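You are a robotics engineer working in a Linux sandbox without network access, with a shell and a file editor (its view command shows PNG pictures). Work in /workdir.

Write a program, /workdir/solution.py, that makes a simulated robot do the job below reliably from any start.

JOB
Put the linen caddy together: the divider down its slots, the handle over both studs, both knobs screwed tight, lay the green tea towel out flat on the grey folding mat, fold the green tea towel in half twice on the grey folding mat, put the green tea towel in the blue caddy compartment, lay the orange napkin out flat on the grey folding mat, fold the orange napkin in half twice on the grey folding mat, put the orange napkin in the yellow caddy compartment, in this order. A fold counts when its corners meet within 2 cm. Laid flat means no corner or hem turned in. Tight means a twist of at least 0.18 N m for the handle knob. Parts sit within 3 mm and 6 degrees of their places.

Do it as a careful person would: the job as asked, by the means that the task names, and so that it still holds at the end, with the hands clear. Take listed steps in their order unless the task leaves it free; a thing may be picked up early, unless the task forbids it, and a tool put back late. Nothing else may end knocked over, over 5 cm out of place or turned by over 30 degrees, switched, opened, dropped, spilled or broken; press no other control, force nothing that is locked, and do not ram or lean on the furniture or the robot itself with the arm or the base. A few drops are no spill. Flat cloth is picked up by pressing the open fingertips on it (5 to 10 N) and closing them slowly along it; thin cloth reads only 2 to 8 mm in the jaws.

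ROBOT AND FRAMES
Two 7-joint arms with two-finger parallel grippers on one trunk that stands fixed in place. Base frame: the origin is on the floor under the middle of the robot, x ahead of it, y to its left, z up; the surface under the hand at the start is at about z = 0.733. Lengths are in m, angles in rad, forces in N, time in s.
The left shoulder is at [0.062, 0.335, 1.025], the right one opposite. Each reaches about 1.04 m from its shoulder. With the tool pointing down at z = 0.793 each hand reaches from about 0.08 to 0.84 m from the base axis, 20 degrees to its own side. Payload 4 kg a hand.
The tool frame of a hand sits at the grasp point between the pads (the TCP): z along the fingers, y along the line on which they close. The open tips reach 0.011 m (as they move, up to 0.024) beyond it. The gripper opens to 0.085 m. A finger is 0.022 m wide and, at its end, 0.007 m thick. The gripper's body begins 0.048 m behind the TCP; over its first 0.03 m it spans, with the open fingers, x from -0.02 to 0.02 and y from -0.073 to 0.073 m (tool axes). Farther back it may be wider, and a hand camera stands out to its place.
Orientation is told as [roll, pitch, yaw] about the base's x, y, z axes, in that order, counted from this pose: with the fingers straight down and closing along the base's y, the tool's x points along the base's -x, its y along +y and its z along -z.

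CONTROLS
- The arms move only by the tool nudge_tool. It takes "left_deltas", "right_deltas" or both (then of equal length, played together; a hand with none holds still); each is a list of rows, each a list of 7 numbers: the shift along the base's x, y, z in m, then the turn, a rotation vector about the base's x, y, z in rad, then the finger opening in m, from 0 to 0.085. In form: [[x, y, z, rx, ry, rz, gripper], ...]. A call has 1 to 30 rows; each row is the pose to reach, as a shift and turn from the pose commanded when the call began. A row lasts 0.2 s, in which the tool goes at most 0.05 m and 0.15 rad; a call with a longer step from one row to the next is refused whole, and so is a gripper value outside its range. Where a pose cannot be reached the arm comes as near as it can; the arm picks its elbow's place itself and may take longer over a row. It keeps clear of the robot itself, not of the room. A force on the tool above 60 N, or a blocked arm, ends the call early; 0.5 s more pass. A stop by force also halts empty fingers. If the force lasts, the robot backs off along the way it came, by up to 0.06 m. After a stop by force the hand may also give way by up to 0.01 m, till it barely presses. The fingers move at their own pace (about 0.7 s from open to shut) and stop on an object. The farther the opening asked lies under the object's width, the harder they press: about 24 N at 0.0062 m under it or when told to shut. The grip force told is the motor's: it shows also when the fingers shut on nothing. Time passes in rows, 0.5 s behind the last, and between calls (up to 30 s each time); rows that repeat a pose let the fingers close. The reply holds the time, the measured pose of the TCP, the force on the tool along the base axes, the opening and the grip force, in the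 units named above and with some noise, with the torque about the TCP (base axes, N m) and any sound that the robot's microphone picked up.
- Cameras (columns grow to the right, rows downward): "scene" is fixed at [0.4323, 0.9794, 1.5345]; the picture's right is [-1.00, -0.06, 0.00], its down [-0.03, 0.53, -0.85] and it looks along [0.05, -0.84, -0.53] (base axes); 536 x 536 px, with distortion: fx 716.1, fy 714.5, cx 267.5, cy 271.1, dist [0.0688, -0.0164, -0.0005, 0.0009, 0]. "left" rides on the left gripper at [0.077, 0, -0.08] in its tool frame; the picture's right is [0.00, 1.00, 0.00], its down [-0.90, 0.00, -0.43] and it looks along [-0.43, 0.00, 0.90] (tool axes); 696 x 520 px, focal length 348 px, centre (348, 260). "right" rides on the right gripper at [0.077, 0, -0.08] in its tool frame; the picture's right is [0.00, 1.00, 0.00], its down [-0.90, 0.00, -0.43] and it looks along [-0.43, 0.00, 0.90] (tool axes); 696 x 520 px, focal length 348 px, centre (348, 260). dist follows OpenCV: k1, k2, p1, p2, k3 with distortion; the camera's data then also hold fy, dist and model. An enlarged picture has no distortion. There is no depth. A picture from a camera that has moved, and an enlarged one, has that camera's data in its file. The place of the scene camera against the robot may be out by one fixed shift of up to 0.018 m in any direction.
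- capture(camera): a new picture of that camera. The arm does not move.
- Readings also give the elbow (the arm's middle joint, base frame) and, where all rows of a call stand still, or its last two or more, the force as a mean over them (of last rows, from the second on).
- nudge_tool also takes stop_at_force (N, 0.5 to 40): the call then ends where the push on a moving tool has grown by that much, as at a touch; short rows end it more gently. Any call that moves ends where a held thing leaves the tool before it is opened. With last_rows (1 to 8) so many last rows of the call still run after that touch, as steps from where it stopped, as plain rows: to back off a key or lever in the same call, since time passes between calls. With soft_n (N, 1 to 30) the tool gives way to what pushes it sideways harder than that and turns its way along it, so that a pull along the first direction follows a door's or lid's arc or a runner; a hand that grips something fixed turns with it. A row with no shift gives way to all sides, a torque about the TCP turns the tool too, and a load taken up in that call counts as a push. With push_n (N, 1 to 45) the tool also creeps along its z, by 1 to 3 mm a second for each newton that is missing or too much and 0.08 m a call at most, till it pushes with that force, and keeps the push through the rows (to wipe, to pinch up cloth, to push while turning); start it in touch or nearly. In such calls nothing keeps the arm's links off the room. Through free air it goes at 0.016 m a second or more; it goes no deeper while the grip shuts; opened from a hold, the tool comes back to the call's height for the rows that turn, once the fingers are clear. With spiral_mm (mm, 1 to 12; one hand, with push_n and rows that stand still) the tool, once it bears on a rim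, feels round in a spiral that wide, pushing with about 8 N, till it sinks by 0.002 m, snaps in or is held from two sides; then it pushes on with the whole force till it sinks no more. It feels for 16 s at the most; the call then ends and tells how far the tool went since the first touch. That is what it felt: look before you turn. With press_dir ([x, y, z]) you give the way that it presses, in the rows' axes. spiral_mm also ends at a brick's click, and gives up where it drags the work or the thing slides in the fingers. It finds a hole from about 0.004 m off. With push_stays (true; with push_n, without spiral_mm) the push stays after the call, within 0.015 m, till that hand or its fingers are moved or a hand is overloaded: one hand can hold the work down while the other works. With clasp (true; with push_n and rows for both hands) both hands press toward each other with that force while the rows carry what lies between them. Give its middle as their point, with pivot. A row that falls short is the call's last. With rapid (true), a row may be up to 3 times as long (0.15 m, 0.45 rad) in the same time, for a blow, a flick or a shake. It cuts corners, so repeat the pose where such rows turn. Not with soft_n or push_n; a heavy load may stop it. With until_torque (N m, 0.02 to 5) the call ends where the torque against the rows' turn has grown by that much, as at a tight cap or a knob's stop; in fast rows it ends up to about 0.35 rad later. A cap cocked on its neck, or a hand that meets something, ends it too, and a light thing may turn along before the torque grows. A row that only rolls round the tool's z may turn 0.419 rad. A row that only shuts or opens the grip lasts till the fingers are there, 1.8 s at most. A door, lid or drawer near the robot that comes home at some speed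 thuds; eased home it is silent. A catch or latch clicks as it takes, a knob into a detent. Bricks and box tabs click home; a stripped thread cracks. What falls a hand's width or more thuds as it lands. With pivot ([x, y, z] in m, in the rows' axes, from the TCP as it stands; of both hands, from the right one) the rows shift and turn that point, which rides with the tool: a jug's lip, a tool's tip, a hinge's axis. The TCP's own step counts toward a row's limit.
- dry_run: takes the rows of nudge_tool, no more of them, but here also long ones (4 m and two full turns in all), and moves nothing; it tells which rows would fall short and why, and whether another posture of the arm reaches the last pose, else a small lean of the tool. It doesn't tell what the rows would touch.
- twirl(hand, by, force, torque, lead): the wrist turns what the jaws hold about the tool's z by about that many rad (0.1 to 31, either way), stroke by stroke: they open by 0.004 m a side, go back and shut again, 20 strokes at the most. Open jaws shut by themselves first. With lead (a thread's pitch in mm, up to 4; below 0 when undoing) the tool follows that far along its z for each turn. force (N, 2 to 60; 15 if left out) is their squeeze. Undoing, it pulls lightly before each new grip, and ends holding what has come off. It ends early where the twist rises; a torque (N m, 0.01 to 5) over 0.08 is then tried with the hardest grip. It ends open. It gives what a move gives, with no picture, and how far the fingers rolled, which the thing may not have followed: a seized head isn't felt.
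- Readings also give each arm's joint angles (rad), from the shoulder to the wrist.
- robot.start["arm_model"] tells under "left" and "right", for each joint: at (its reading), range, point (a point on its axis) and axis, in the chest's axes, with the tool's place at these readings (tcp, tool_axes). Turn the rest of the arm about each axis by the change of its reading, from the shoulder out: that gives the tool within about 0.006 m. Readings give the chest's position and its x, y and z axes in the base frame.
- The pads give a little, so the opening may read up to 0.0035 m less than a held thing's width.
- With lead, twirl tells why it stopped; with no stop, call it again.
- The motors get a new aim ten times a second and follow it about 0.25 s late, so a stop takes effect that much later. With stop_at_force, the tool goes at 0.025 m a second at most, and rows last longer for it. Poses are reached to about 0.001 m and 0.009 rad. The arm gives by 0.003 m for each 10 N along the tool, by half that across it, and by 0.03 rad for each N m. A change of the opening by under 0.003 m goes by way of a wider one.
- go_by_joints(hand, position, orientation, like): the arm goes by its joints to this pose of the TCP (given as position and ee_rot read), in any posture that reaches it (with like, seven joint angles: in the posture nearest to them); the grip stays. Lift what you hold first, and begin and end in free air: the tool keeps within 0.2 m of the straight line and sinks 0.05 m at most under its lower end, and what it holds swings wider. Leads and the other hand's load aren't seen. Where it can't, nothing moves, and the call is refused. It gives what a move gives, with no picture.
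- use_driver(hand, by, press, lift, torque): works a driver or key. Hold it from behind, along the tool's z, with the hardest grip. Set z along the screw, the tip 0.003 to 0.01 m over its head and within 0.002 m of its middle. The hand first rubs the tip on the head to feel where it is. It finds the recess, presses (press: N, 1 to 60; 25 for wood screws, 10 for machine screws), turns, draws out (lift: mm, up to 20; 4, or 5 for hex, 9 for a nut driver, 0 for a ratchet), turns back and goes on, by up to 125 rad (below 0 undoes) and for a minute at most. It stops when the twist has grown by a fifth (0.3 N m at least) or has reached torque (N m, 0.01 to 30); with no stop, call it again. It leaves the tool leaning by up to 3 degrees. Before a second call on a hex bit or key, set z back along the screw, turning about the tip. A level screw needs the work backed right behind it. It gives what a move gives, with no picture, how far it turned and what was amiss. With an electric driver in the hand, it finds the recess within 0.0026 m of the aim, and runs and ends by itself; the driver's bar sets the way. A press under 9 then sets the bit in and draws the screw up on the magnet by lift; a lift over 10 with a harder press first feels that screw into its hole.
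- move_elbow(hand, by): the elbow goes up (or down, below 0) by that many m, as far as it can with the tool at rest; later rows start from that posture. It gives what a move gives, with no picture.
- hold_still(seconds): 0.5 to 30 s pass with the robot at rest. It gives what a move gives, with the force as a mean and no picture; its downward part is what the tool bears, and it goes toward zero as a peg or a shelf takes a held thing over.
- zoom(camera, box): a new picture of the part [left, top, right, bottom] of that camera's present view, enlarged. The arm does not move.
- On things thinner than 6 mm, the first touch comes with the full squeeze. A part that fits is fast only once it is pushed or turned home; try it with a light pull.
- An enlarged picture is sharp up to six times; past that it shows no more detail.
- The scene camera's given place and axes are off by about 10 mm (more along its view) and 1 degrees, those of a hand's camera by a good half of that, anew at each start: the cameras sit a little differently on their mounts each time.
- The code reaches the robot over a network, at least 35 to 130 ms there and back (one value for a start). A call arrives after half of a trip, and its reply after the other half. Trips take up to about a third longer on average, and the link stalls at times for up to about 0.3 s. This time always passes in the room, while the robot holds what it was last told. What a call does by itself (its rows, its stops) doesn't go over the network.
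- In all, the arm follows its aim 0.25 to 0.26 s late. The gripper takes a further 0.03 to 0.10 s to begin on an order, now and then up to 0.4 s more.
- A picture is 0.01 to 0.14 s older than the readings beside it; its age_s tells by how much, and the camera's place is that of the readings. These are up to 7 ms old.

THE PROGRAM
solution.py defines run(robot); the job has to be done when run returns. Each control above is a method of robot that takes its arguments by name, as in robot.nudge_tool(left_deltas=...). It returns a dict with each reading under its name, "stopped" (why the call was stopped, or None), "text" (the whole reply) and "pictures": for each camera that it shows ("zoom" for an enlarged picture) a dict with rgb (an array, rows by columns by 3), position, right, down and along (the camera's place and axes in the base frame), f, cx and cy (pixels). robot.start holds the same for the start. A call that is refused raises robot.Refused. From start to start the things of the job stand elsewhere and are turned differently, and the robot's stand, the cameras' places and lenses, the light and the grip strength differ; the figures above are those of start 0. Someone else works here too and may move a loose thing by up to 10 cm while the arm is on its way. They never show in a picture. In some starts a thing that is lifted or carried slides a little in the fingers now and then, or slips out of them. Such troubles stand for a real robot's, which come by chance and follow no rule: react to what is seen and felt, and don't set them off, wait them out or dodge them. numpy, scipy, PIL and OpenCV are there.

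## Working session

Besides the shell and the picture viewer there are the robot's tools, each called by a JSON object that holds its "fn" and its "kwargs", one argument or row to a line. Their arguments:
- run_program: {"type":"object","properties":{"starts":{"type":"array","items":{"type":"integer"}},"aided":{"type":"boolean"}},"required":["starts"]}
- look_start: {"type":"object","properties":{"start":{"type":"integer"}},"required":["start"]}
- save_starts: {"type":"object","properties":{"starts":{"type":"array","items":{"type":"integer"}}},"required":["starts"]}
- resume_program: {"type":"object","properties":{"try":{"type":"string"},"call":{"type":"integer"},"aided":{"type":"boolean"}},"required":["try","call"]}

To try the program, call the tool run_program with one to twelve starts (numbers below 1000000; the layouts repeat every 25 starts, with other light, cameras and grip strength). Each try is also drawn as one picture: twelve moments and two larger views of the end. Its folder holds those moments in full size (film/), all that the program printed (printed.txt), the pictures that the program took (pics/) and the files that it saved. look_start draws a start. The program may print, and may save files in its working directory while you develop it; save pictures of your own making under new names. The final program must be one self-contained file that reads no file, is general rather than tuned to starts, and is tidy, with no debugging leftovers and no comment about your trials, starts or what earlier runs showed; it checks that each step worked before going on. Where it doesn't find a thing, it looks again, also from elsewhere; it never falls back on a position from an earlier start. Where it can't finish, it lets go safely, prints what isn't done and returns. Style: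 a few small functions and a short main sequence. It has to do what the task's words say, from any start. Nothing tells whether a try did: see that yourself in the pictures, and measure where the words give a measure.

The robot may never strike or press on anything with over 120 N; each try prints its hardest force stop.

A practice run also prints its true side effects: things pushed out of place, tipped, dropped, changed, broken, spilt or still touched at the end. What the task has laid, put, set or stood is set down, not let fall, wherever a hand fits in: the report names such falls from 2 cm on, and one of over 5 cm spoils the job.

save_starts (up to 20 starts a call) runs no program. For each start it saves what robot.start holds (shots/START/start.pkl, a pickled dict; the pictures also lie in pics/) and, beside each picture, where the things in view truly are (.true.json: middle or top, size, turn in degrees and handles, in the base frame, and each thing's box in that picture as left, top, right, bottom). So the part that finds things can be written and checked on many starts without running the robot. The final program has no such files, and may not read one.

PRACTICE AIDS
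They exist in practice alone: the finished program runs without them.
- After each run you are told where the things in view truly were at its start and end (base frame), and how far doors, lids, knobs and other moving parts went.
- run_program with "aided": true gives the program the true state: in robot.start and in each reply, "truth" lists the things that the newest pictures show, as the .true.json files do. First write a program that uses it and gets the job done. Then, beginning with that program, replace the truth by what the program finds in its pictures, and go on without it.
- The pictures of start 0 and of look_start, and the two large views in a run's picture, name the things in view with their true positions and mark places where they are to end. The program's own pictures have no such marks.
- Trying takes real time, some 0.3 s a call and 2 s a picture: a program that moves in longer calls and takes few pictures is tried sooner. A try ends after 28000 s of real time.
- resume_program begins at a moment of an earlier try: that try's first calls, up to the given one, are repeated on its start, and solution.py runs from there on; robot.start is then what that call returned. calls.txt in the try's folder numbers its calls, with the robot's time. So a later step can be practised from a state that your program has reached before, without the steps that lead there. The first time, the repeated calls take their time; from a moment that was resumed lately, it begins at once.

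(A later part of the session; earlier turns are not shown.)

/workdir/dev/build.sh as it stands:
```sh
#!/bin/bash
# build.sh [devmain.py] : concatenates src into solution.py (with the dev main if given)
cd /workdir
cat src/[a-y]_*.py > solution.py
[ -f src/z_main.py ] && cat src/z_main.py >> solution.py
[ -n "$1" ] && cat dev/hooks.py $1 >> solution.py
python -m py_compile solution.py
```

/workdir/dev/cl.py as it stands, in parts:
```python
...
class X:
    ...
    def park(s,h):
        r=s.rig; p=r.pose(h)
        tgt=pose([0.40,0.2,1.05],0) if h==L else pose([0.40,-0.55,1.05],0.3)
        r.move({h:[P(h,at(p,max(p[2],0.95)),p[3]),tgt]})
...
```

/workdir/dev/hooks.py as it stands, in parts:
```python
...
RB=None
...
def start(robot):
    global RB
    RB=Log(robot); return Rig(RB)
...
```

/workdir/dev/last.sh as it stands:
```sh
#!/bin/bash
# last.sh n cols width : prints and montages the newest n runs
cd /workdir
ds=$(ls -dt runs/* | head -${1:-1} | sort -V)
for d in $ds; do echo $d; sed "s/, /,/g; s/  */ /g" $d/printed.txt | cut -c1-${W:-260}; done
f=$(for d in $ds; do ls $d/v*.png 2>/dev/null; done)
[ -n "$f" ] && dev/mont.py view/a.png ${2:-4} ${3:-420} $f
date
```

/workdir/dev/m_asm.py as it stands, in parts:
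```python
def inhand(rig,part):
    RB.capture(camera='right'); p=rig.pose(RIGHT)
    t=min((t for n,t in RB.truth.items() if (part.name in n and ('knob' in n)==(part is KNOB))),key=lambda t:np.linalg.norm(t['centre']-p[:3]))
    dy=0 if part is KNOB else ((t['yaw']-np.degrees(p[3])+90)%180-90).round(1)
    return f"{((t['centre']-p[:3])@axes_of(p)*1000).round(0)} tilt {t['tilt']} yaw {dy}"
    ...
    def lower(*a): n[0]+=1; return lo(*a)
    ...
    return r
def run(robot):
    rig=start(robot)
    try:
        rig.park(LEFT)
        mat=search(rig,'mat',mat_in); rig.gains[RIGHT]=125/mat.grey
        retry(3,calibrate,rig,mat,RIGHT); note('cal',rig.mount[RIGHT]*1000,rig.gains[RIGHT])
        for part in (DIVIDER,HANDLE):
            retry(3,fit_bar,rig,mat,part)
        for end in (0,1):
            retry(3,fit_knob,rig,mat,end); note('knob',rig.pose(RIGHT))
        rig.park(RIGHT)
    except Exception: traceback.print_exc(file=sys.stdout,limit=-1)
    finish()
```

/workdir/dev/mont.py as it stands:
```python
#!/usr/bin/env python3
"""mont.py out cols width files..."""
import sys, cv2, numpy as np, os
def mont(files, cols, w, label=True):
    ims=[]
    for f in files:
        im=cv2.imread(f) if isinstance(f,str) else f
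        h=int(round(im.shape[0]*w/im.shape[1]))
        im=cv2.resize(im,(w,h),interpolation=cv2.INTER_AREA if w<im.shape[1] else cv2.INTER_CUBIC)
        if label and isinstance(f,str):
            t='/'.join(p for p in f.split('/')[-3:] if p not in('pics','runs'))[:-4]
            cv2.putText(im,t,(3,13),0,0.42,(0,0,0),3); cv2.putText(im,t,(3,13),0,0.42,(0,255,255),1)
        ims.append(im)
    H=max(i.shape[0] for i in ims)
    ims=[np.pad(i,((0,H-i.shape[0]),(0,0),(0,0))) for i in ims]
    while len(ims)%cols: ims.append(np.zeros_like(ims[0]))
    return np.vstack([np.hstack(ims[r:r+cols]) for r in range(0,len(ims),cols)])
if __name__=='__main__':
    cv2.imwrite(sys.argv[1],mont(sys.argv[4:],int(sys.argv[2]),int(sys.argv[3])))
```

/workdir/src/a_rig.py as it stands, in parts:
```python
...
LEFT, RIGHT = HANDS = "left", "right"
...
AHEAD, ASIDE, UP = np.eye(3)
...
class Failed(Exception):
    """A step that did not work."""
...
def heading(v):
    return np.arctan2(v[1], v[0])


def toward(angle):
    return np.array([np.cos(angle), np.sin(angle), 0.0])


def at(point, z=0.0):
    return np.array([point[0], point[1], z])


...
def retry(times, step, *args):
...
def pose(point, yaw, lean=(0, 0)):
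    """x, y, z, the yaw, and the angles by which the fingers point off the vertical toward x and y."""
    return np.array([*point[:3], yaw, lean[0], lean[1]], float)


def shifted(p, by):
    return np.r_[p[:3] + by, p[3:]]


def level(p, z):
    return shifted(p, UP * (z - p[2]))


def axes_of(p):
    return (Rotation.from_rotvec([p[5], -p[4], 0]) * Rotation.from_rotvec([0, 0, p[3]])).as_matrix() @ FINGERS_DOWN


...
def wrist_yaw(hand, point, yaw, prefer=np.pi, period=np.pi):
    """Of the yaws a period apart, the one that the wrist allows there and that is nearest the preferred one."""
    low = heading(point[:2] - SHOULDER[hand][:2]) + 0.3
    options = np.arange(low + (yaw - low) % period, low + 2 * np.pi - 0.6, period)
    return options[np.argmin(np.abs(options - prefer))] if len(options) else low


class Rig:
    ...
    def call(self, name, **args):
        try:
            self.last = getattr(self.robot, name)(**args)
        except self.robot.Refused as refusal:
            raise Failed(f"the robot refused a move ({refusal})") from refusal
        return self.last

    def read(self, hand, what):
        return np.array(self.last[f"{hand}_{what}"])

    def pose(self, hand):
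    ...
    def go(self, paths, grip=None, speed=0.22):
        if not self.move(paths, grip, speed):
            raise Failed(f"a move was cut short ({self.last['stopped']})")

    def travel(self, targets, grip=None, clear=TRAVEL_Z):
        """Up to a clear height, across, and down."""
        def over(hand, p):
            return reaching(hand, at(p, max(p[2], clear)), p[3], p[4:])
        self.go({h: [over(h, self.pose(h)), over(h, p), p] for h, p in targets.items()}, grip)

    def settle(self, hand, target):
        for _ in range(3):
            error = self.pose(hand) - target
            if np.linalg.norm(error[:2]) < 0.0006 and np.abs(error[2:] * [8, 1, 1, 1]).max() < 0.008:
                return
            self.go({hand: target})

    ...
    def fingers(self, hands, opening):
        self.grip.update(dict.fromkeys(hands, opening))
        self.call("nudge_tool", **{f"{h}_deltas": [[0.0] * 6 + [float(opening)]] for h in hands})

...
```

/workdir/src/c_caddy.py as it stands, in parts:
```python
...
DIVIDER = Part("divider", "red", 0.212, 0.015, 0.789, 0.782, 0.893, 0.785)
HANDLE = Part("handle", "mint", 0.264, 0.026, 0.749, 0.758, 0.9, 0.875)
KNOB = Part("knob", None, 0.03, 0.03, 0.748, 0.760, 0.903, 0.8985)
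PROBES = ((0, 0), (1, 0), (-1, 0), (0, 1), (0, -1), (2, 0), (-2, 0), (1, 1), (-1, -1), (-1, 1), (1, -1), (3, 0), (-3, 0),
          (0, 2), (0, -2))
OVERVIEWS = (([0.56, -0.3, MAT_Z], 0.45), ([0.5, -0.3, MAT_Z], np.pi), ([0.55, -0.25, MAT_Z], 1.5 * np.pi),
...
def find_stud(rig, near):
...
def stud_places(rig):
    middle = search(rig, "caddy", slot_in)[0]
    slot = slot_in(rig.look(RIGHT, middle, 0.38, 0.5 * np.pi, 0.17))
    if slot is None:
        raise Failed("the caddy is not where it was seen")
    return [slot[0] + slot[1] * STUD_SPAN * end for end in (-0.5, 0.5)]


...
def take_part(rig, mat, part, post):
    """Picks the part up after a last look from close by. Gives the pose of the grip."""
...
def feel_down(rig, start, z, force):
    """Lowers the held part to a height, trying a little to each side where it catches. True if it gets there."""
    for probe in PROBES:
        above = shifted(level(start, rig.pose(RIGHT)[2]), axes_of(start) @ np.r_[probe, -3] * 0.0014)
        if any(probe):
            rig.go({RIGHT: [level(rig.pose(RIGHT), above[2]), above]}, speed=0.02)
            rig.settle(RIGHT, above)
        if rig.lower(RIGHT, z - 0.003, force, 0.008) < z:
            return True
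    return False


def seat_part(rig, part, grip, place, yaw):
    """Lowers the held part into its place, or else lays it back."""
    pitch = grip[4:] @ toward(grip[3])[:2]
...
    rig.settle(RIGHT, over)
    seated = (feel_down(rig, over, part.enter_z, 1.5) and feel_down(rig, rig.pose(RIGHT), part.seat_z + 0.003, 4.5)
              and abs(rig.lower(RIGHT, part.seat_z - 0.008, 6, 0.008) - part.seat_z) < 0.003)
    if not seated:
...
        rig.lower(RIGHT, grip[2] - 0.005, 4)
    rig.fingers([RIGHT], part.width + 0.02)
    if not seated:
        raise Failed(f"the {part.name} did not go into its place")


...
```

```bash
cd /workdir; python - <<'E'
p='src/c_caddy.py'; s=open(p).read()
a=s.index('def seat_part(')
s=s[:a]+'''def spiral_down(rig, start, z, force):
    """As feel_down, for a part that is held firmly enough to be pressed on."""
    for width in (3, 4):
        if rig.lower(RIGHT, z - 0.003, 2 * force) > z:
            rig.call("nudge_tool", right_deltas=[[0.0] * 7] * 2, push_n=8, spiral_mm=width)
        if rig.pose(RIGHT)[2] < z:
            return True
        rig.go({RIGHT: [level(rig.pose(RIGHT), start[2]), start]})
    return False


def seat_part(rig, part, grip, place, yaw):
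    """Lowers the held part into its place, or else lays it back."""
    pitch = grip[4:] @ toward(grip[3])[:2]
    over = pose(at(place, 0.914), yaw, pitch * toward(yaw))
    rig.travel({RIGHT: shifted(over, 0.015 * UP)}, clear=0.96)
    rig.settle(RIGHT, over)
    seated = ((spiral_down if part is KNOB else feel_down)(rig, over, part.enter_z, 1.5)
              and feel_down(rig, rig.pose(RIGHT), part.seat_z + 0.0025, 4.5)
              and abs(rig.lower(RIGHT, part.seat_z - 0.008, 6, 0.008) - part.seat_z) < 0.003)
    if not seated:
        rig.travel({RIGHT: shifted(grip, 0.03 * UP)}, clear=0.96)
        rig.lower(RIGHT, grip[2] - 0.005, 4)
    rig.fingers([RIGHT], part.width + 0.02)
    if not seated:
        raise Failed(f"the {part.name} did not go into its place")


def fit_bar(rig, mat, part):
    far, near = (find_stud(rig, place) for place in stud_places(rig))
    grip = take_part(rig, mat, part, near)
    middle = (far + near) / 2
    seat_part(rig, part, grip, middle, wrist_yaw(RIGHT, middle, heading(near - far), grip[3]))


def fit_knob(rig, mat, end):
    places = stud_places(rig)
    stud = find_stud(rig, places[end])
    seat_part(rig, KNOB, take_part(rig, mat, KNOB, places[1]), stud, 2.6)


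def tighten(rig):
    """Screws the knob between the fingers down till it is tight. One that binds on the way is backed off."""
    top = rig.pose(RIGHT)[2]
    for _ in range(8):
        stop = rig.call("twirl", hand=RIGHT, by=31, lead=1.0, torque=0.25)["stopped"]
        print(stop, rig.last["fingers rolled"], top - rig.pose(RIGHT)[2], rig.last["right_opening"])  # DEV
        if stop and "torque asked" in stop and top - rig.pose(RIGHT)[2] > 0.004:
            return
        if stop:
            rig.call("twirl", hand=RIGHT, by=-3, lead=-1.0)
    raise Failed("a knob does not get tight")


def assemble(rig, mat):
    for part in (DIVIDER, HANDLE):
        retry(5, fit_bar, rig, mat, part)
    for end in (0, 1):
        retry(5, fit_knob, rig, mat, end)
        tighten(rig)
'''
s=s.replace('''PROBES = ((0, 0), (1, 0), (-1, 0), (0, 1), (0, -1), (2, 0), (-2, 0), (1, 1), (-1, -1), (-1, 1), (1, -1), (3, 0), (-3, 0),
          (0, 2), (0, -2))''','''PROBES = sorted(((along, across) for along in range(-3, 4) for across in (-1, 0, 1)), key=lambda p: np.hypot(*p))''')
s=s.replace("np.r_[probe, -3] * 0.0014","np.r_[probe, -3] * [0.0013, 0.001, 0.0013]")
open(p,'w').write(s)
E
python - <<'E'
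p='/workdir/dev/m_asm.py'; s=open(p).read()
a=s.index('        for part in (DIV'); b=s.index('        rig.park(RIGHT)')
s=s[:a]+'        assemble(rig,mat)\n'+s[b:]
s=s.replace("def run(robot):",'''_sp=spiral_down
def spiral_down(rig,start,z,force):
    print('-> over',inhand(rig,PART),end=' '); t=RB.t; r=_sp(rig,start,z,force); print('spiral',r,round(RB.t-t),((rig.pose(RIGHT)-start)[:3]@axes_of(start)*1000)[:2].round(1),end=' '); return r
def run(robot):''')
open(p,'w').write(s)
E
dev/build.sh dev/m_asm.py; cat dev/cl.py dev/pipe1.py
```

```text
from base import *
from aided_asm import lean_for
L,R='left','right'
def P(h,p,yaw,lean=None):
    return within_reach(h,p,yaw,(0,0) if lean is None else lean)
def project(pic,X):
    d=np.asarray(X,float)-pic['position']; z=d@pic['along']
    return np.stack([pic['cx']+pic['f']*(d@pic['right'])/z, pic['cy']+pic['f']*(d@pic['down'])/z],-1)
def ortho(pic,c,half=(0.3,0.3),res=0.001,z=0.735):
    xs=c[0]+np.arange(-half[0],half[0],res); ys=c[1]+np.arange(-half[1],half[1],res)
    X=np.stack([*np.meshgrid(xs,ys,indexing='ij'),np.full((len(xs),len(ys)),z)],-1)
    uv=project(pic,X).astype(np.float32)
    return cv2.remap(pic['rgb'],uv[...,0]-0.5,uv[...,1]-0.5,cv2.INTER_LINEAR)
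class X:
    def __init__(s,rig,rb,mat): s.rig,s.rb,s.m,s.k=rig,rb,np.array(mat),0
    def park(s,h):
        r=s.rig; p=r.pose(h)
        tgt=pose([0.40,0.2,1.05],0) if h==L else pose([0.40,-0.55,1.05],0.3)
        r.move({h:[P(h,at(p,max(p[2],0.95)),p[3]),tgt]})
    def top(s,name,tag=''):
        r=s.rig
        if r.pose(L)[1]<0.15: s.park(L)
        p=r.pose(R)
        r.move({R:[P(R,at(p,max(p[2],0.95)),p[3]),pose([s.m[0]-0.1,s.m[1],1.18],0.0)]},grip=OPEN)
        pic=s.rb.capture(camera=R)['pictures'][R]
        im=ortho(pic,s.m)
        t=s.rb.truth[name]
        for i,c in enumerate(t['own_corners']):
            q=(np.array(c[:2])-s.m[:2]+0.3)*1000
            cv2.circle(im,(int(q[1]),int(q[0])),4,(255,0,255),1); cv2.putText(im,str(i),(int(q[1])+5,int(q[0])),0,0.5,(255,0,255),1)
        s.save(im,'top'+tag)
        s.rb.note(tag,t['own_corners'],t['lies_open'],t['top_z'],{k:v for k,v in t.items() if k not in('name','centre','corners','own_corners','lies_open','top_z')})
        return np.array(t['own_corners'])
    def save(s,im,tag):
        cv2.imwrite(f'v{s.k:02d}_{tag}.png',im[...,::-1]); s.k+=1
    def snap(s,cam,tag='',about=None,size=0.25):
        pic=s.rb.capture(camera=cam)['pictures'][cam]
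        if about is not None:
            uv=project(pic,about); r=pic['f']*size/((np.asarray(about)-pic['position'])@pic['along'])
            H,W=pic['rgb'].shape[:2]
            box=[int(max(0,uv[0]-r)),int(max(0,uv[1]-r)),int(min(W,uv[0]+r)),int(min(H,uv[1]+r))]
            try: pic=s.rb.zoom(camera=cam,box=box)['pictures']['zoom']
            except Exception as e: print(e)
        s.save(pic['rgb'],cam+tag)
    def pinch(s,tg,opening=0.04,push=6,rows=6):
        r=s.rig
        r.move({h:[P(h,at(r.pose(h),max(0.9,r.pose(h)[2])),r.pose(h)[3]),np.r_[at(p,0.86),p[3:]],np.r_[at(p,0.775),p[3:]]] for h,p in tg.items()},grip=opening)
        for h,p in tg.items():
            r.move({h:np.r_[at(p,0.735),p[3:]]},stop_at_force=3)
            r.fingers([h],0.0,rows=rows,push_n=push)
            s.rb.note('pinch',h,r.read(h,'opening'),r.pose(h),r.read(h,'contact_force'))
    def edge(s,tg,e=0.02,g=0.015,push=6,rows=6,hold=1.0,zoom=True,tilt=0):
        """tg: hand -> (edge point, inward dir, yaw preference)"""
        r=s.rig; w=e+g
        ps={h:within_reach(h,at(p+d*(e-w/2),0.78),wrist_yaw(h,p,heading(d)+np.pi/2,y),d*tilt,np.cross(UP,d)) for h,(p,d,y) in tg.items()}
        r.move({h:[P(h,at(r.pose(h),max(0.86,r.pose(h)[2])),r.pose(h)[3]),P(h,at(p,0.86),p[3],p[4:]),np.r_[at(p,0.775),p[3:]]] for h,p in ps.items()},grip=w)
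        for h,p in ps.items():
            r.move({h:np.r_[at(p,0.735),p[3:]]},stop_at_force=3)
            d=tg[h][1]; d=d*np.cos(tilt)+UP*np.sin(tilt)*(-1 if hold else 0)/(hold or 1)
            r.call('nudge_tool',push_n=push,**{h+'_deltas':[[0,0,0,0,0,0,w]]*3+[[*(d*hold*w/2*k/rows),0,0,0,w*(1-k/rows)] for k in range(1,rows+1)]}); r.grip[h]=0.0
            s.rb.note('pinch',h,r.read(h,'opening'),r.pose(h),r.read(h,'contact_force'))
            if zoom: s.jaws(h)
    def jaws(s,h): s.save(s.rb.zoom(camera=h,box=[248,240,448,440])['pictures']['zoom']['rgb'],h)
    def arc(s,tg,frac=0.3,zend=0.764,speed=0.12):
        r=s.rig; paths={}
        for h,b in tg.items():
            a=r.pose(h); D=np.linalg.norm(b[:2]-a[:2])
            paths[h]=[P(h,at(a[:2]+(b[:2]-a[:2])*u,zend+v*D),a[3]) for u,v in ((0.05,0.1),(frac,frac),(0.5,frac),(0.9,0.04),(1,0))]
        r.move(paths,speed=speed)
from cl import *
SZ={'green tea towel':(0.30,0.40),'orange napkin':(0.32,0.32)}
YAW={L:1.5*np.pi,R:0.5*np.pi}; SG={L:1,R:-1}; OT={L:R,R:L}
def mask_of(im,name):
    h=cv2.cvtColor(cv2.GaussianBlur(im,(0,0),1.5),cv2.COLOR_RGB2HSV)
    m=(h[...,1]>70)&(h[...,0]>35)&(h[...,0]<65) if name[0]=='g' else (h[...,1]>140)&(h[...,0]>4)&(h[...,0]<20)
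    m=cv2.morphologyEx(m.astype(np.uint8),cv2.MORPH_CLOSE,np.ones((13,13),np.uint8))
    n,lab,st,_=cv2.connectedComponentsWithStats(m)
    return (lab==1+np.argmax(st[1:,4])).astype(np.uint8) if n>1 else m
def flatten(x,name):
    rig,rb,m=x.rig,x.rb,x.m; T=lambda:np.array(rb.truth[name]['own_corners'])
    other=[k for k in SZ if k!=name][0]
    c=np.array(rb.truth[name]['centre'])
    rig.move({L:P(L,[c[0]-0.08,c[1],1.05],0),R:pose([0.45,-0.35,1.0],YAW[R],(0,1.35))},grip=0.07)
    im=ortho(rb.capture(camera=L)['pictures'][L],c,z=0.745); a,b=mask_of(im,name),mask_of(im,other)
    di=cv2.distanceTransform(a,cv2.DIST_L2,5); do=cv2.distanceTransform(1-b,cv2.DIST_L2,5)
    ij=np.argwhere((di>25)&(do>70)); pts=c[:2]-0.3+ij/1000; g=at(pts[np.argmin(pts@[0.5,1])],0.75)
    x.pinch({L:P(L,g,wrist_yaw(L,g,heading(g-SHOULDER[L]),YAW[L]))},0.045)
    rig.move({L:P(L,at(g,1.15),rig.pose(L)[3])})
    S=np.array([0.45,-0.03,1.38])
    for hold in (L,R):
        take=OT[hold]; s=SG[take]
        rig.move({hold:P(hold,S,YAW[hold]),take:pose([0.45,S[1]+s*0.25,0.98],YAW[take],(0,-s*1.35))}); rig.call('hold_still',seconds=1.5)
        x.snap(take); C=T(); k=np.argmin(C[:,2]); rb.note('hang',(C-rig.pose(hold)[:3]).round(3).tolist())
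        c=C[k]+[0,0,0.014]
        rig.move({take:[pose(c+[0,s*0.12,0.0],YAW[take],(0,-s*1.35)),pose(c+[0,s*0.005,0],YAW[take],(0,-s*1.35))]},grip=0.07,speed=0.12)
        x.snap(take)
        rig.fingers([take],0.0); rb.note('took',rig.read(take,'opening'),T()[k]-rig.pose(take)[:3])
        D=np.linalg.norm(rig.pose(L)[:3]-rig.pose(R)[:3])
        if hold==L:
            rig.move({h:pose([0.45,S[1]+SG[h]*max(0.09,D*0.3),1.25],YAW[h],(0,-SG[h]*0.6)) for h in (L,R)})
            rig.fingers([L],0.07); rig.move({L:pose([0.45,0.3,1.25],YAW[L],(0,-0.6))})
    y0=m[1]-0.13
    for d in D+np.arange(-0.01,0.06,0.01):
        rig.move({L:pose([0.6,y0+d,1.05],YAW[L],(0,-0.5)),R:pose([0.6,y0,1.05],YAW[R],(0,0.5))}); r=rig.call('hold_still',seconds=0.5)
        f=(r['right_mean force'][1]-r['left_mean force'][1])/2
        if f>1.2: break
    rb.note('diag',D,d,f,T().tolist())
    xe=m[0]-0.22
    path=[[xe+0.36,0.99],[xe+0.22,0.90],[xe+0.06,0.785],[xe,0.765]]
    rig.move({L:[pose([a,y0+d-0.01,b],YAW[L],lean_for(L,[a,y0+d+0.15,b])+(0,-0.5)) for a,b in path],R:[pose([a,y0,b],YAW[R],lean_for(R,[a,y0-0.15,b])+(0,0.3)) for a,b in path]},speed=0.15)
    C=T(); rb.note('tri',C.tolist())
    held={h:np.argmin(np.linalg.norm(C-rig.pose(h)[:3],axis=1)) for h in (L,R)}
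    B=max([k for k in range(4) if k not in held.values()],key=lambda k:C[k][0])
    keep=min((L,R),key=lambda h:np.linalg.norm(C[B]-C[held[h]])); free=OT[keep]
    rig.fingers([free],0.05); q=rig.pose(free); rig.move({free:[q+[0,SG[free]*0.03,0.05,0,0,0],P(free,[0.45,q[1]-SG[free]*0.05,1.1],YAW[free])]},grip=OPEN)
    x.save(ortho(rb.capture(camera=free)['pictures'][free],m+[0,0.1,0]),'tri')
    C=T(); b=unit(unit(at(C[held[L]]-C[B],0))+unit(at(C[held[R]]-C[B],0)))
    x.edge({free:(C[B],b,YAW[free])},e=0.03,g=0.012,tilt=0.05,zoom=False)
    d=np.linalg.norm(rig.pose(L)[:3]-rig.pose(R)[:3])-0.01
    W,Ln=SZ[name]; yc=m[1]+0.205-W/2; xn=max(0.33,m[0]-0.26); ztop=0.738+Ln
    rig.move({h:P(h,at(rig.pose(h),1.05),rig.pose(h)[3]) for h in (L,R)})
    for d in d+np.arange(0,0.06,0.008):
        rig.move({h:P(h,[xn+Ln+0.1,yc+SG[h]*d/2,ztop+0.05],YAW[h]) for h in (L,R)}); r=rig.call('hold_still',seconds=0.5)
        f=(r['right_mean force'][1]-r['left_mean force'][1])/2
        if f>0.5: break
    rb.note('two',d,f,T().tolist())
    lay(x,name,d)
def lay(x,name,d):
    rig,rb,m=x.rig,x.rb,x.m
    W,Ln=SZ[name]; yc=m[1]+0.205-W/2; xn=max(0.33,m[0]-0.26); ztop=0.738+Ln
    path=[[xn+Ln+0.1,ztop+0.005,0],[xn+Ln-0.02,ztop-0.06,0],[xn+0.13,0.83,0.5],[xn+0.065,0.78,1],[xn+0.02,0.763,1]]
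    rig.move({h:[P(h,[a,yc+SG[h]*d/2,b],YAW[h]-SG[h]*c*0.785) for a,b,c in path] for h in (L,R)},speed=0.15)
    rig.fingers([L,R],0.06,rows=1)
    rig.move({h:rig.pose(h)+[0,0,0.05,0,0,0] for h in (L,R)})
    return x.top(name)
def relay(x,name):
    rig,rb,m=x.rig,x.rb,x.m; T=lambda:np.array(rb.truth[name]['own_corners']); C=T()
    W,Ln=SZ[name]; yc=m[1]+0.205-W/2; xn=max(0.33,m[0]-0.26); ztop=0.738+Ln
    far=C[np.argsort(C[:,0])[2:]]; r,l=far[np.argsort(far[:,1])]; t=unit(at(l-r,0)); n=np.cross(UP,t)
    x.edge({L:(l,unit(n-t),1.75*np.pi),R:(r,unit(n+t),np.pi/4)},e=0.03,g=0.012,tilt=0.05,zoom=False)
    d=np.linalg.norm(rig.pose(L)[:3]-rig.pose(R)[:3])+0.012
    rig.move({h:[P(h,[xn+Ln-0.1,yc+SG[h]*d/2,0.92],YAW[h]),P(h,[xn+Ln,yc+SG[h]*d/2,ztop+0.05],YAW[h]),P(h,[xn+Ln+0.1,yc+SG[h]*d/2,ztop+0.03],YAW[h])] for h in (L,R)}); r=rig.call('hold_still',seconds=1.5)
    rb.note('two',d,r['right_mean force'],T().tolist())
    return lay(x,name,d)
```

{"fn": "run_program", "kwargs": {
  "starts": [3,11,6,20],
  "aided": true
}}

```text
start 3: the program ran to its end; ended at 591 s after 154 calls; force stops 0; side effects: none; picture: runs/035_start3/film.png
truly, at the start (base frame, m): caddy divider middle [0.616, -0.199, 0.761], turned 92.0 degrees; caddy handle middle [0.417, -0.148, 0.741], turned -90.0 degrees; handle knob middle [0.462, -0.345, 0.744], turned -47.0 degrees; handle knob middle [0.624, -0.361, 0.744], turned -37.0 degrees; green tea towel middle [0.408, 0.165, 0.746], its own corners [[0.402, 0.256, 0.731], [0.363, 0.202, 0.735], [0.502, 0.066, 0.731], [0.533, 0.121, 0.732]], 28% lying open; grey folding mat top [0.55, -0.185, 0.733], turned -90.0 degrees; blue caddy compartment top [0.429, -0.545, 0.736], turned -90.0 degrees; orange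 napkin middle [0.716, 0.169, 0.75], its own corners [[0.747, 0.2, 0.73], [0.798, 0.142, 0.758], [0.791, 0.128, 0.751], [0.62, 0.226, 0.731]], 23% lying open; yellow caddy compartment top [0.672, -0.545, 0.736], turned -90.0 degrees; fountain tower middle [0.49, 0.378, 0.797], turned -90.0 degrees; fountain auger middle [0.585, 0.398, 0.819], turned -90.0 degrees; peg stand middle [0.585, 0.398, 0.741], turned -90.0 degrees; linen caddy middle [0.54, -0.545, 0.805], turned -90.0 degrees; small tier middle [0.375, 0.393, 0.743], turned -90.0 degrees; medium tier middle [0.475, 0.483, 0.743], turned -90.0 degrees
truly, at the end (base frame, m): caddy divider middle [0.558, -0.546, 0.764], turned 90.0 degrees; caddy handle middle [0.558, -0.547, 0.858], turned -91.0 degrees; handle knob middle [0.557, -0.663, 0.877], turned -16.0 degrees; handle knob middle [0.559, -0.429, 0.877], turned -94.0 degrees; green tea towel middle [0.408, 0.165, 0.746], its own corners [[0.402, 0.256, 0.731], [0.363, 0.202, 0.735], [0.502, 0.066, 0.731], [0.533, 0.121, 0.732]], 28% lying open; grey folding mat top [0.55, -0.185, 0.733], turned -90.0 degrees; blue caddy compartment top [0.427, -0.545, 0.736], turned -90.0 degrees; orange napkin middle [0.716, 0.169, 0.75], its own corners [[0.747, 0.2, 0.73], [0.798, 0.142, 0.758], [0.791, 0.128, 0.751], [0.62, 0.226, 0.731]], 23% lying open; yellow caddy compartment top [0.67, -0.547, 0.736], turned -90.0 degrees; fountain tower middle [0.49, 0.378, 0.797], turned -90.0 degrees; linen caddy middle [0.538, -0.546, 0.805], turned -90.0 degrees; fountain auger middle [0.585, 0.398, 0.819], turned -90.0 degrees; small tier middle [0.375, 0.393, 0.743], turned -90.0 degrees; medium tier middle [0.475, 0.483, 0.743], turned -90.0 degrees; fountain crown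 middle [0.35, 0.498, 0.742], turned -90.0 degrees; peg stand middle [0.585, 0.398, 0.741], turned -90.0 degrees

start 11: the program ran to its end; ended at 845 s after 207 calls; force stops 0; side effects: none; picture: runs/035_start11/film.png
truly, at the start (base frame, m): caddy divider middle [0.327, -0.205, 0.761], turned 87.0 degrees; caddy handle middle [0.584, -0.222, 0.741], turned 6.0 degrees; handle knob middle [0.362, -0.456, 0.744], turned 138.0 degrees; handle knob middle [0.505, -0.376, 0.744], turned 36.0 degrees; green tea towel middle [0.294, 0.027, 0.747], its own corners [[0.287, 0.116, 0.731], [0.251, 0.057, 0.733], [0.389, -0.057, 0.734], [0.313, 0.005, 0.781]], 26% lying open; grey folding mat top [0.5, -0.285, 0.733], turned -90.0 degrees; blue caddy compartment top [0.378, -0.645, 0.736], turned -90.0 degrees; orange napkin middle [0.58, 0.085, 0.746], its own corners [[0.623, 0.095, 0.732], [0.668, 0.046, 0.734], [0.582, -0.029, 0.731], [0.518, 0.2, 0.732]], 31% lying open; yellow caddy compartment top [0.621, -0.645, 0.736], turned -90.0 degrees; linen caddy middle [0.49, -0.645, 0.805], turned -90.0 degrees; fountain tower middle [0.44, 0.278, 0.797], turned -90.0 degrees; fountain auger middle [0.535, 0.297, 0.819], turned -90.0 degrees; small tier middle [0.325, 0.293, 0.743], turned -90.0 degrees
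truly, at the end (base frame, m): caddy divider middle [0.507, -0.643, 0.764], turned 90.0 degrees; caddy handle middle [0.507, -0.642, 0.858], turned 91.0 degrees; handle knob middle [0.505, -0.525, 0.878], turned -14.0 degrees; handle knob middle [0.508, -0.759, 0.877], turned 83.0 degrees; green tea towel middle [0.294, 0.027, 0.747], its own corners [[0.287, 0.116, 0.731], [0.251, 0.057, 0.732], [0.389, -0.057, 0.734], [0.313, 0.005, 0.781]], 26% lying open; grey folding mat top [0.5, -0.285, 0.733], turned -90.0 degrees; blue caddy compartment top [0.375, -0.644, 0.736], turned -89.0 degrees; orange napkin middle [0.58, 0.085, 0.746], its own corners [[0.623, 0.095, 0.732], [0.668, 0.046, 0.734], [0.582, -0.029, 0.731], [0.518, 0.2, 0.732]], 31% lying open; yellow caddy compartment top [0.618, -0.641, 0.736], turned -89.0 degrees; linen caddy middle [0.487, -0.643, 0.805], turned -89.0 degrees; fountain tower middle [0.44, 0.278, 0.797], turned -90.0 degrees; fountain auger middle [0.535, 0.297, 0.819], turned -90.0 degrees; small tier middle [0.325, 0.293, 0.743], turned -90.0 degrees; medium tier middle [0.425, 0.383, 0.743], turned -90.0 degrees; fountain crown middle [0.3, 0.398, 0.742], turned -90.0 degrees; peg stand middle [0.535, 0.297, 0.741], turned -90.0 degrees

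start 6: the program ran to its end; ended at 615 s after 125 calls; force stops 0; side effects: none; picture: runs/035_start6/film.png
truly, at the start (base frame, m): caddy divider middle [0.769, -0.275, 0.761], turned -43.0 degrees; caddy handle middle [0.668, -0.131, 0.741], turned -6.0 degrees; handle knob middle [0.518, -0.296, 0.744], turned 41.0 degrees; handle knob middle [0.634, -0.26, 0.744], turned 119.0 degrees; green tea towel middle [0.492, 0.18, 0.747], its own corners [[0.475, 0.269, 0.731], [0.44, 0.197, 0.732], [0.589, 0.089, 0.731], [0.626, 0.186, 0.732]], 28% lying open; grey folding mat top [0.65, -0.185, 0.733], turned -90.0 degrees; blue caddy compartment top [0.529, -0.545, 0.736], turned -90.0 degrees; orange napkin middle [0.76, 0.183, 0.749], its own corners [[0.788, 0.201, 0.73], [0.819, 0.133, 0.734], [0.832, 0.182, 0.75], [0.663, 0.271, 0.731]], 24% lying open; yellow caddy compartment top [0.772, -0.545, 0.736], turned -90.0 degrees; fountain tower middle [0.59, 0.378, 0.797], turned -90.0 degrees; fountain auger middle [0.685, 0.398, 0.819], turned -90.0 degrees; small tier middle [0.475, 0.393, 0.743], turned -90.0 degrees; peg stand middle [0.685, 0.398, 0.741], turned -90.0 degrees; medium tier middle [0.575, 0.483, 0.743], turned -90.0 degrees; linen caddy middle [0.64, -0.545, 0.805], turned -90.0 degrees
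truly, at the end (base frame, m): caddy divider middle [0.659, -0.547, 0.764], turned -91.0 degrees; caddy handle middle [0.66, -0.547, 0.858], turned -91.0 degrees; handle knob middle [0.518, -0.296, 0.744], turned 41.0 degrees; handle knob middle [0.657, -0.664, 0.878], turned -27.0 degrees; green tea towel middle [0.492, 0.18, 0.747], its own corners [[0.475, 0.269, 0.731], [0.44, 0.197, 0.732], [0.589, 0.089, 0.731], [0.626, 0.186, 0.732]], 28% lying open; grey folding mat top [0.65, -0.185, 0.733], turned -90.0 degrees; orange napkin middle [0.76, 0.183, 0.749], its own corners [[0.788, 0.201, 0.73], [0.819, 0.133, 0.734], [0.832, 0.182, 0.75], [0.663, 0.271, 0.731]], 24% lying open; yellow caddy compartment top [0.771, -0.549, 0.736], turned -91.0 degrees; linen caddy middle [0.639, -0.546, 0.805], turned -91.0 degrees; fountain tower middle [0.59, 0.378, 0.797], turned -90.0 degrees; small tier middle [0.475, 0.393, 0.743], turned -90.0 degrees; fountain crown middle [0.45, 0.498, 0.742], turned -90.0 degrees; fountain auger middle [0.685, 0.398, 0.819], turned -90.0 degrees; medium tier middle [0.575, 0.483, 0.743], turned -90.0 degrees

start 20: the program ran to its end; ended at 598 s after 158 calls; force stops 0; side effects: none; picture: runs/035_start20/film.png
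truly, at the start (base frame, m): caddy divider middle [0.577, -0.195, 0.761], turned 94.0 degrees; caddy handle middle [0.329, -0.192, 0.741], turned -100.0 degrees; handle knob middle [0.443, -0.157, 0.744], turned 69.0 degrees; handle knob middle [0.432, -0.334, 0.744], turned -70.0 degrees; green tea towel middle [0.351, 0.122, 0.747], its own corners [[0.332, 0.21, 0.731], [0.307, 0.143, 0.731], [0.44, 0.016, 0.731], [0.489, 0.082, 0.732]], 29% lying open; grey folding mat top [0.5, -0.235, 0.733], turned -90.0 degrees; blue caddy compartment top [0.379, -0.595, 0.736], turned -90.0 degrees; orange napkin middle [0.65, 0.127, 0.746], its own corners [[0.686, 0.146, 0.731], [0.724, 0.081, 0.736], [0.712, 0.067, 0.735], [0.568, 0.227, 0.731]], 28% lying open; yellow caddy compartment top [0.622, -0.595, 0.736], turned -90.0 degrees; linen caddy middle [0.49, -0.595, 0.805], turned -90.0 degrees; fountain tower middle [0.44, 0.328, 0.797], turned -90.0 degrees; fountain auger middle [0.535, 0.348, 0.819], turned -90.0 degrees; peg stand middle [0.535, 0.348, 0.741], turned -90.0 degrees; small tier middle [0.325, 0.343, 0.743], turned -90.0 degrees
truly, at the end (base frame, m): caddy divider middle [0.51, -0.593, 0.764], turned 90.0 degrees; caddy handle middle [0.509, -0.594, 0.858], turned -90.0 degrees; handle knob middle [0.511, -0.71, 0.877], turned 114.0 degrees; handle knob middle [0.509, -0.476, 0.877], turned -35.0 degrees; green tea towel middle [0.351, 0.122, 0.747], its own corners [[0.332, 0.21, 0.731], [0.307, 0.143, 0.731], [0.44, 0.016, 0.731], [0.489, 0.082, 0.732]], 29% lying open; grey folding mat top [0.5, -0.235, 0.733], turned -90.0 degrees; blue caddy compartment top [0.379, -0.593, 0.736], turned -90.0 degrees; orange napkin middle [0.65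, 0.127, 0.746], its own corners [[0.686, 0.146, 0.731], [0.724, 0.081, 0.736], [0.712, 0.067, 0.735], [0.568, 0.227, 0.731]], 28% lying open; fountain tower middle [0.44, 0.328, 0.797], turned -90.0 degrees; linen caddy middle [0.49, -0.593, 0.805], turned -90.0 degrees; fountain auger middle [0.535, 0.348, 0.819], turned -90.0 degrees; small tier middle [0.325, 0.343, 0.743], turned -90.0 degrees; medium tier middle [0.425, 0.433, 0.743], turned -90.0 degrees; peg stand middle [0.535, 0.348, 0.741], turned -90.0 degrees; auger cap middle [0.53, 0.448, 0.742], turned -90.0 degrees
```

```bash
cd /workdir; dev/last.sh 4
```

```text
runs/035_start3
[16 t=24.7] cal [-3.3335 3.6516 5.7264 -6.3877 -5.6829 0.552 ] [1.1945 1.2053 1.274 ]
divider taken [ 1. 0. 22.] tilt 0 yaw 0.0 -> over [ 0. 0. 22.] tilt 0 yaw 0.1 probes 2 True [-1. 0.6] probes 1 True [1.1 0.7] 
handle taken [-0. -0. 17.] tilt 0 yaw -0.1 -> over [ 0. 0. 16.] tilt 0 yaw -0.1 probes 4 True [-0.1 0.1] probes 1 True [-0.6 0.5] 
knob taken [-1. 0. 15.] tilt 1 yaw 0 -> over [-1. -0. 16.] tilt 1 yaw 0 spiral True 6 [ 0.9 -0.5] probes 1 True [ 0. -0.] 
None 15.184 0.0026000000000000467 0.0441
None 15.708 0.0046000000000000485 0.0441
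the twist at the wrist rose to the torque asked for 7.069 0.0041999999999999815 0.0441
knob taken [ 1. -0. 15.] tilt 0 yaw 0 -> over [ 1. 0. 16.] tilt 1 yaw 0 spiral True 1 [-0.7 -1. ] probes 1 True [0. 0.] 
None 14.835 0.0017000000000000348 0.0441
None 15.708 0.0038000000000000256 0.0441
the twist at the wrist rose to the torque asked for 6.964 0.0051000000000001044 0.0441
314 s 
runs/035_start6
[16 t=27.4] cal [ 0.5216 2.9931 9.2353 -6.2417 -2.2948 -2.1175] [0.884 0.8478 0.7786]
divider taken [-2. 0. 22.] tilt 0 yaw 0.2 -> over [-1. -0. 23.] tilt 0 yaw -0.2 probes 3 True [ 0.5 -1.1] probes 1 True [-1.2 0.7] 
handle taken [-1. -0. 17.] tilt 0 yaw -0.4 -> over [-1. 1. 18.] tilt 0 yaw 0.4 probes 1 True [0.6 0.4] probes 1 True [-0.7 0.9] 
knob taken [ 1. 0. 15.] tilt 0 yaw 0 -> over [ 1. 1. 15.] tilt 1 yaw 0 spiral True 19 [2.8 1.3] probes 1 True [0. 0.] 
None 15.359 0.0010999999999999899 0.0448
None 12.566 0.0026000000000000467 0.0448
the twist at the wrist rose to the torque asked for 10.088 0.0036000000000000476 0.0444
the twist at the wrist rose to the torque asked for 2.618 0.0038000000000000256 0.044
the twist at the wrist rose to the torque asked for 2.915 0.0035000000000000586 0.044
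the twist at the wrist rose to the torque asked for 2.618 0.0026000000000000467 0.044
the twist at the wrist rose to the torque asked for 3.019 0.0021999999999999797 0.044
the twist at the wrist rose to the torque asked for 2.531 0.0020000000000000018 0.044
Traceback (most recent call last):
 File "solution.py",line 539,in tighten
 raise Failed("a knob does not get tight")
<run_path>.Failed: a knob does not get tight
341 s 
runs/035_start11
[17 t=28.4] cal [ 2.5018 1.5866 -1.8555 -2.2161 4.7628 -7.2403] [1.1369 1.1374 1.1496]
divider taken [ 0. -1. 22.] tilt 0 yaw -0.1 -> over [-0. 0. 21.] tilt 0 yaw -0.1 probes 2 True [-0.9 0.6] probes 1 True [-1.4 0.7] 
handle taken [ 1. 0. 18.] tilt 0 yaw -0.4 -> over [ 1. 0. 18.] tilt 0 yaw 0.0 probes 13 True [-2.2 2.3] probes 1 True [0.6 0.7] 
knob taken [ 1. 0. 16.] tilt 0 yaw 0 -> over [ 0. -0. 17.] tilt 0 yaw 0 spiral True 4 [ 0.3 -0.4] probes 1 True [0. 0.] 
None 15.882 0.0018999999999999018 0.0437
None 15.708 0.0043999999999999595 0.0437
the twist at the wrist rose to the torque asked for 6.283 0.0042999999999999705 0.0437
knob taken [ 1. -0. 14.] tilt 1 yaw 0 -> over [ 1. 0. 15.] tilt 1 yaw 0 spiral True 1 [-0.4 1. ] probes 1 True [-0.4 -0. ] 
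None 16.057 0.0012999999999999678 0.0439
None 15.708 0.0031999999999999806 0.0439
the twist at the wrist rose to the torque asked for 5.62 0.0030999999999999917 0.0439
the twist at the wrist rose to the torque asked for 2.513 0.0032999999999999696 0.0439
the twist at the wrist rose to the torque asked for 2.601 0.0030000000000000027 0.0439
the twist at the wrist rose to the torque asked for 2.985 0.0030000000000000027 0.0439
the twist at the wrist rose to the torque asked for 2.566 0.0031999999999999806 0.0439
the twist at the wrist rose to the torque asked for 2.566 0.0029000000000000137 0.0439
Traceback (most recent call last):
 File "solution.py",line 539,in tighten
 raise Failed("a knob does not get tight")
<run_path>.Failed: a knob does not get tight
472 s 
runs/035_start20
[15 t=18.8] cal [-1.6205 6.5451 -3.6949 -1.0403 4.744 -0.3635] [1.2202 1.1981 1.244 ]
divider taken [-0. 0. 21.] tilt 1 yaw 0.1 -> over [-1. -1. 21.] tilt 1 yaw -0.0 probes 5 True [ 1.4 -1.8] probes 1 True [-0.5 1.3] 
handle taken [-0. -0. 16.] tilt 0 yaw 0.4 -> over [-1. 0. 16.] tilt 0 yaw -0.1 probes 1 True [ 1.1 -1.5] probes 1 True [-1.4 -0. ] 
knob taken [-1. -0. 15.] tilt 1 yaw 0 -> over [-0. 0. 13.] tilt 0 yaw 0 spiral True 1 [-0.6 -0.8] probes 1 True [ 0.5 -0.9] 
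None 16.057 0.0025000000000000577 0.0427
None 12.392 0.0043000000000000815 0.0435
the twist at the wrist rose to the torque asked for 9.442 0.00550000000000006 0.044
knob taken [ 1. 0. 15.] tilt 0 yaw 0 -> over [ 1. 0. 15.] tilt 1 yaw 0 spiral True 4 [-2. 0.1] probes 1 True [0. 0.] 
None 16.057 0.0024999999999999467 0.0439
None 12.566 0.0046000000000000485 0.0439
the twist at the wrist rose to the torque asked for 8.762 0.005600000000000049 0.0439
324 s 
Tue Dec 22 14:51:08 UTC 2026
```

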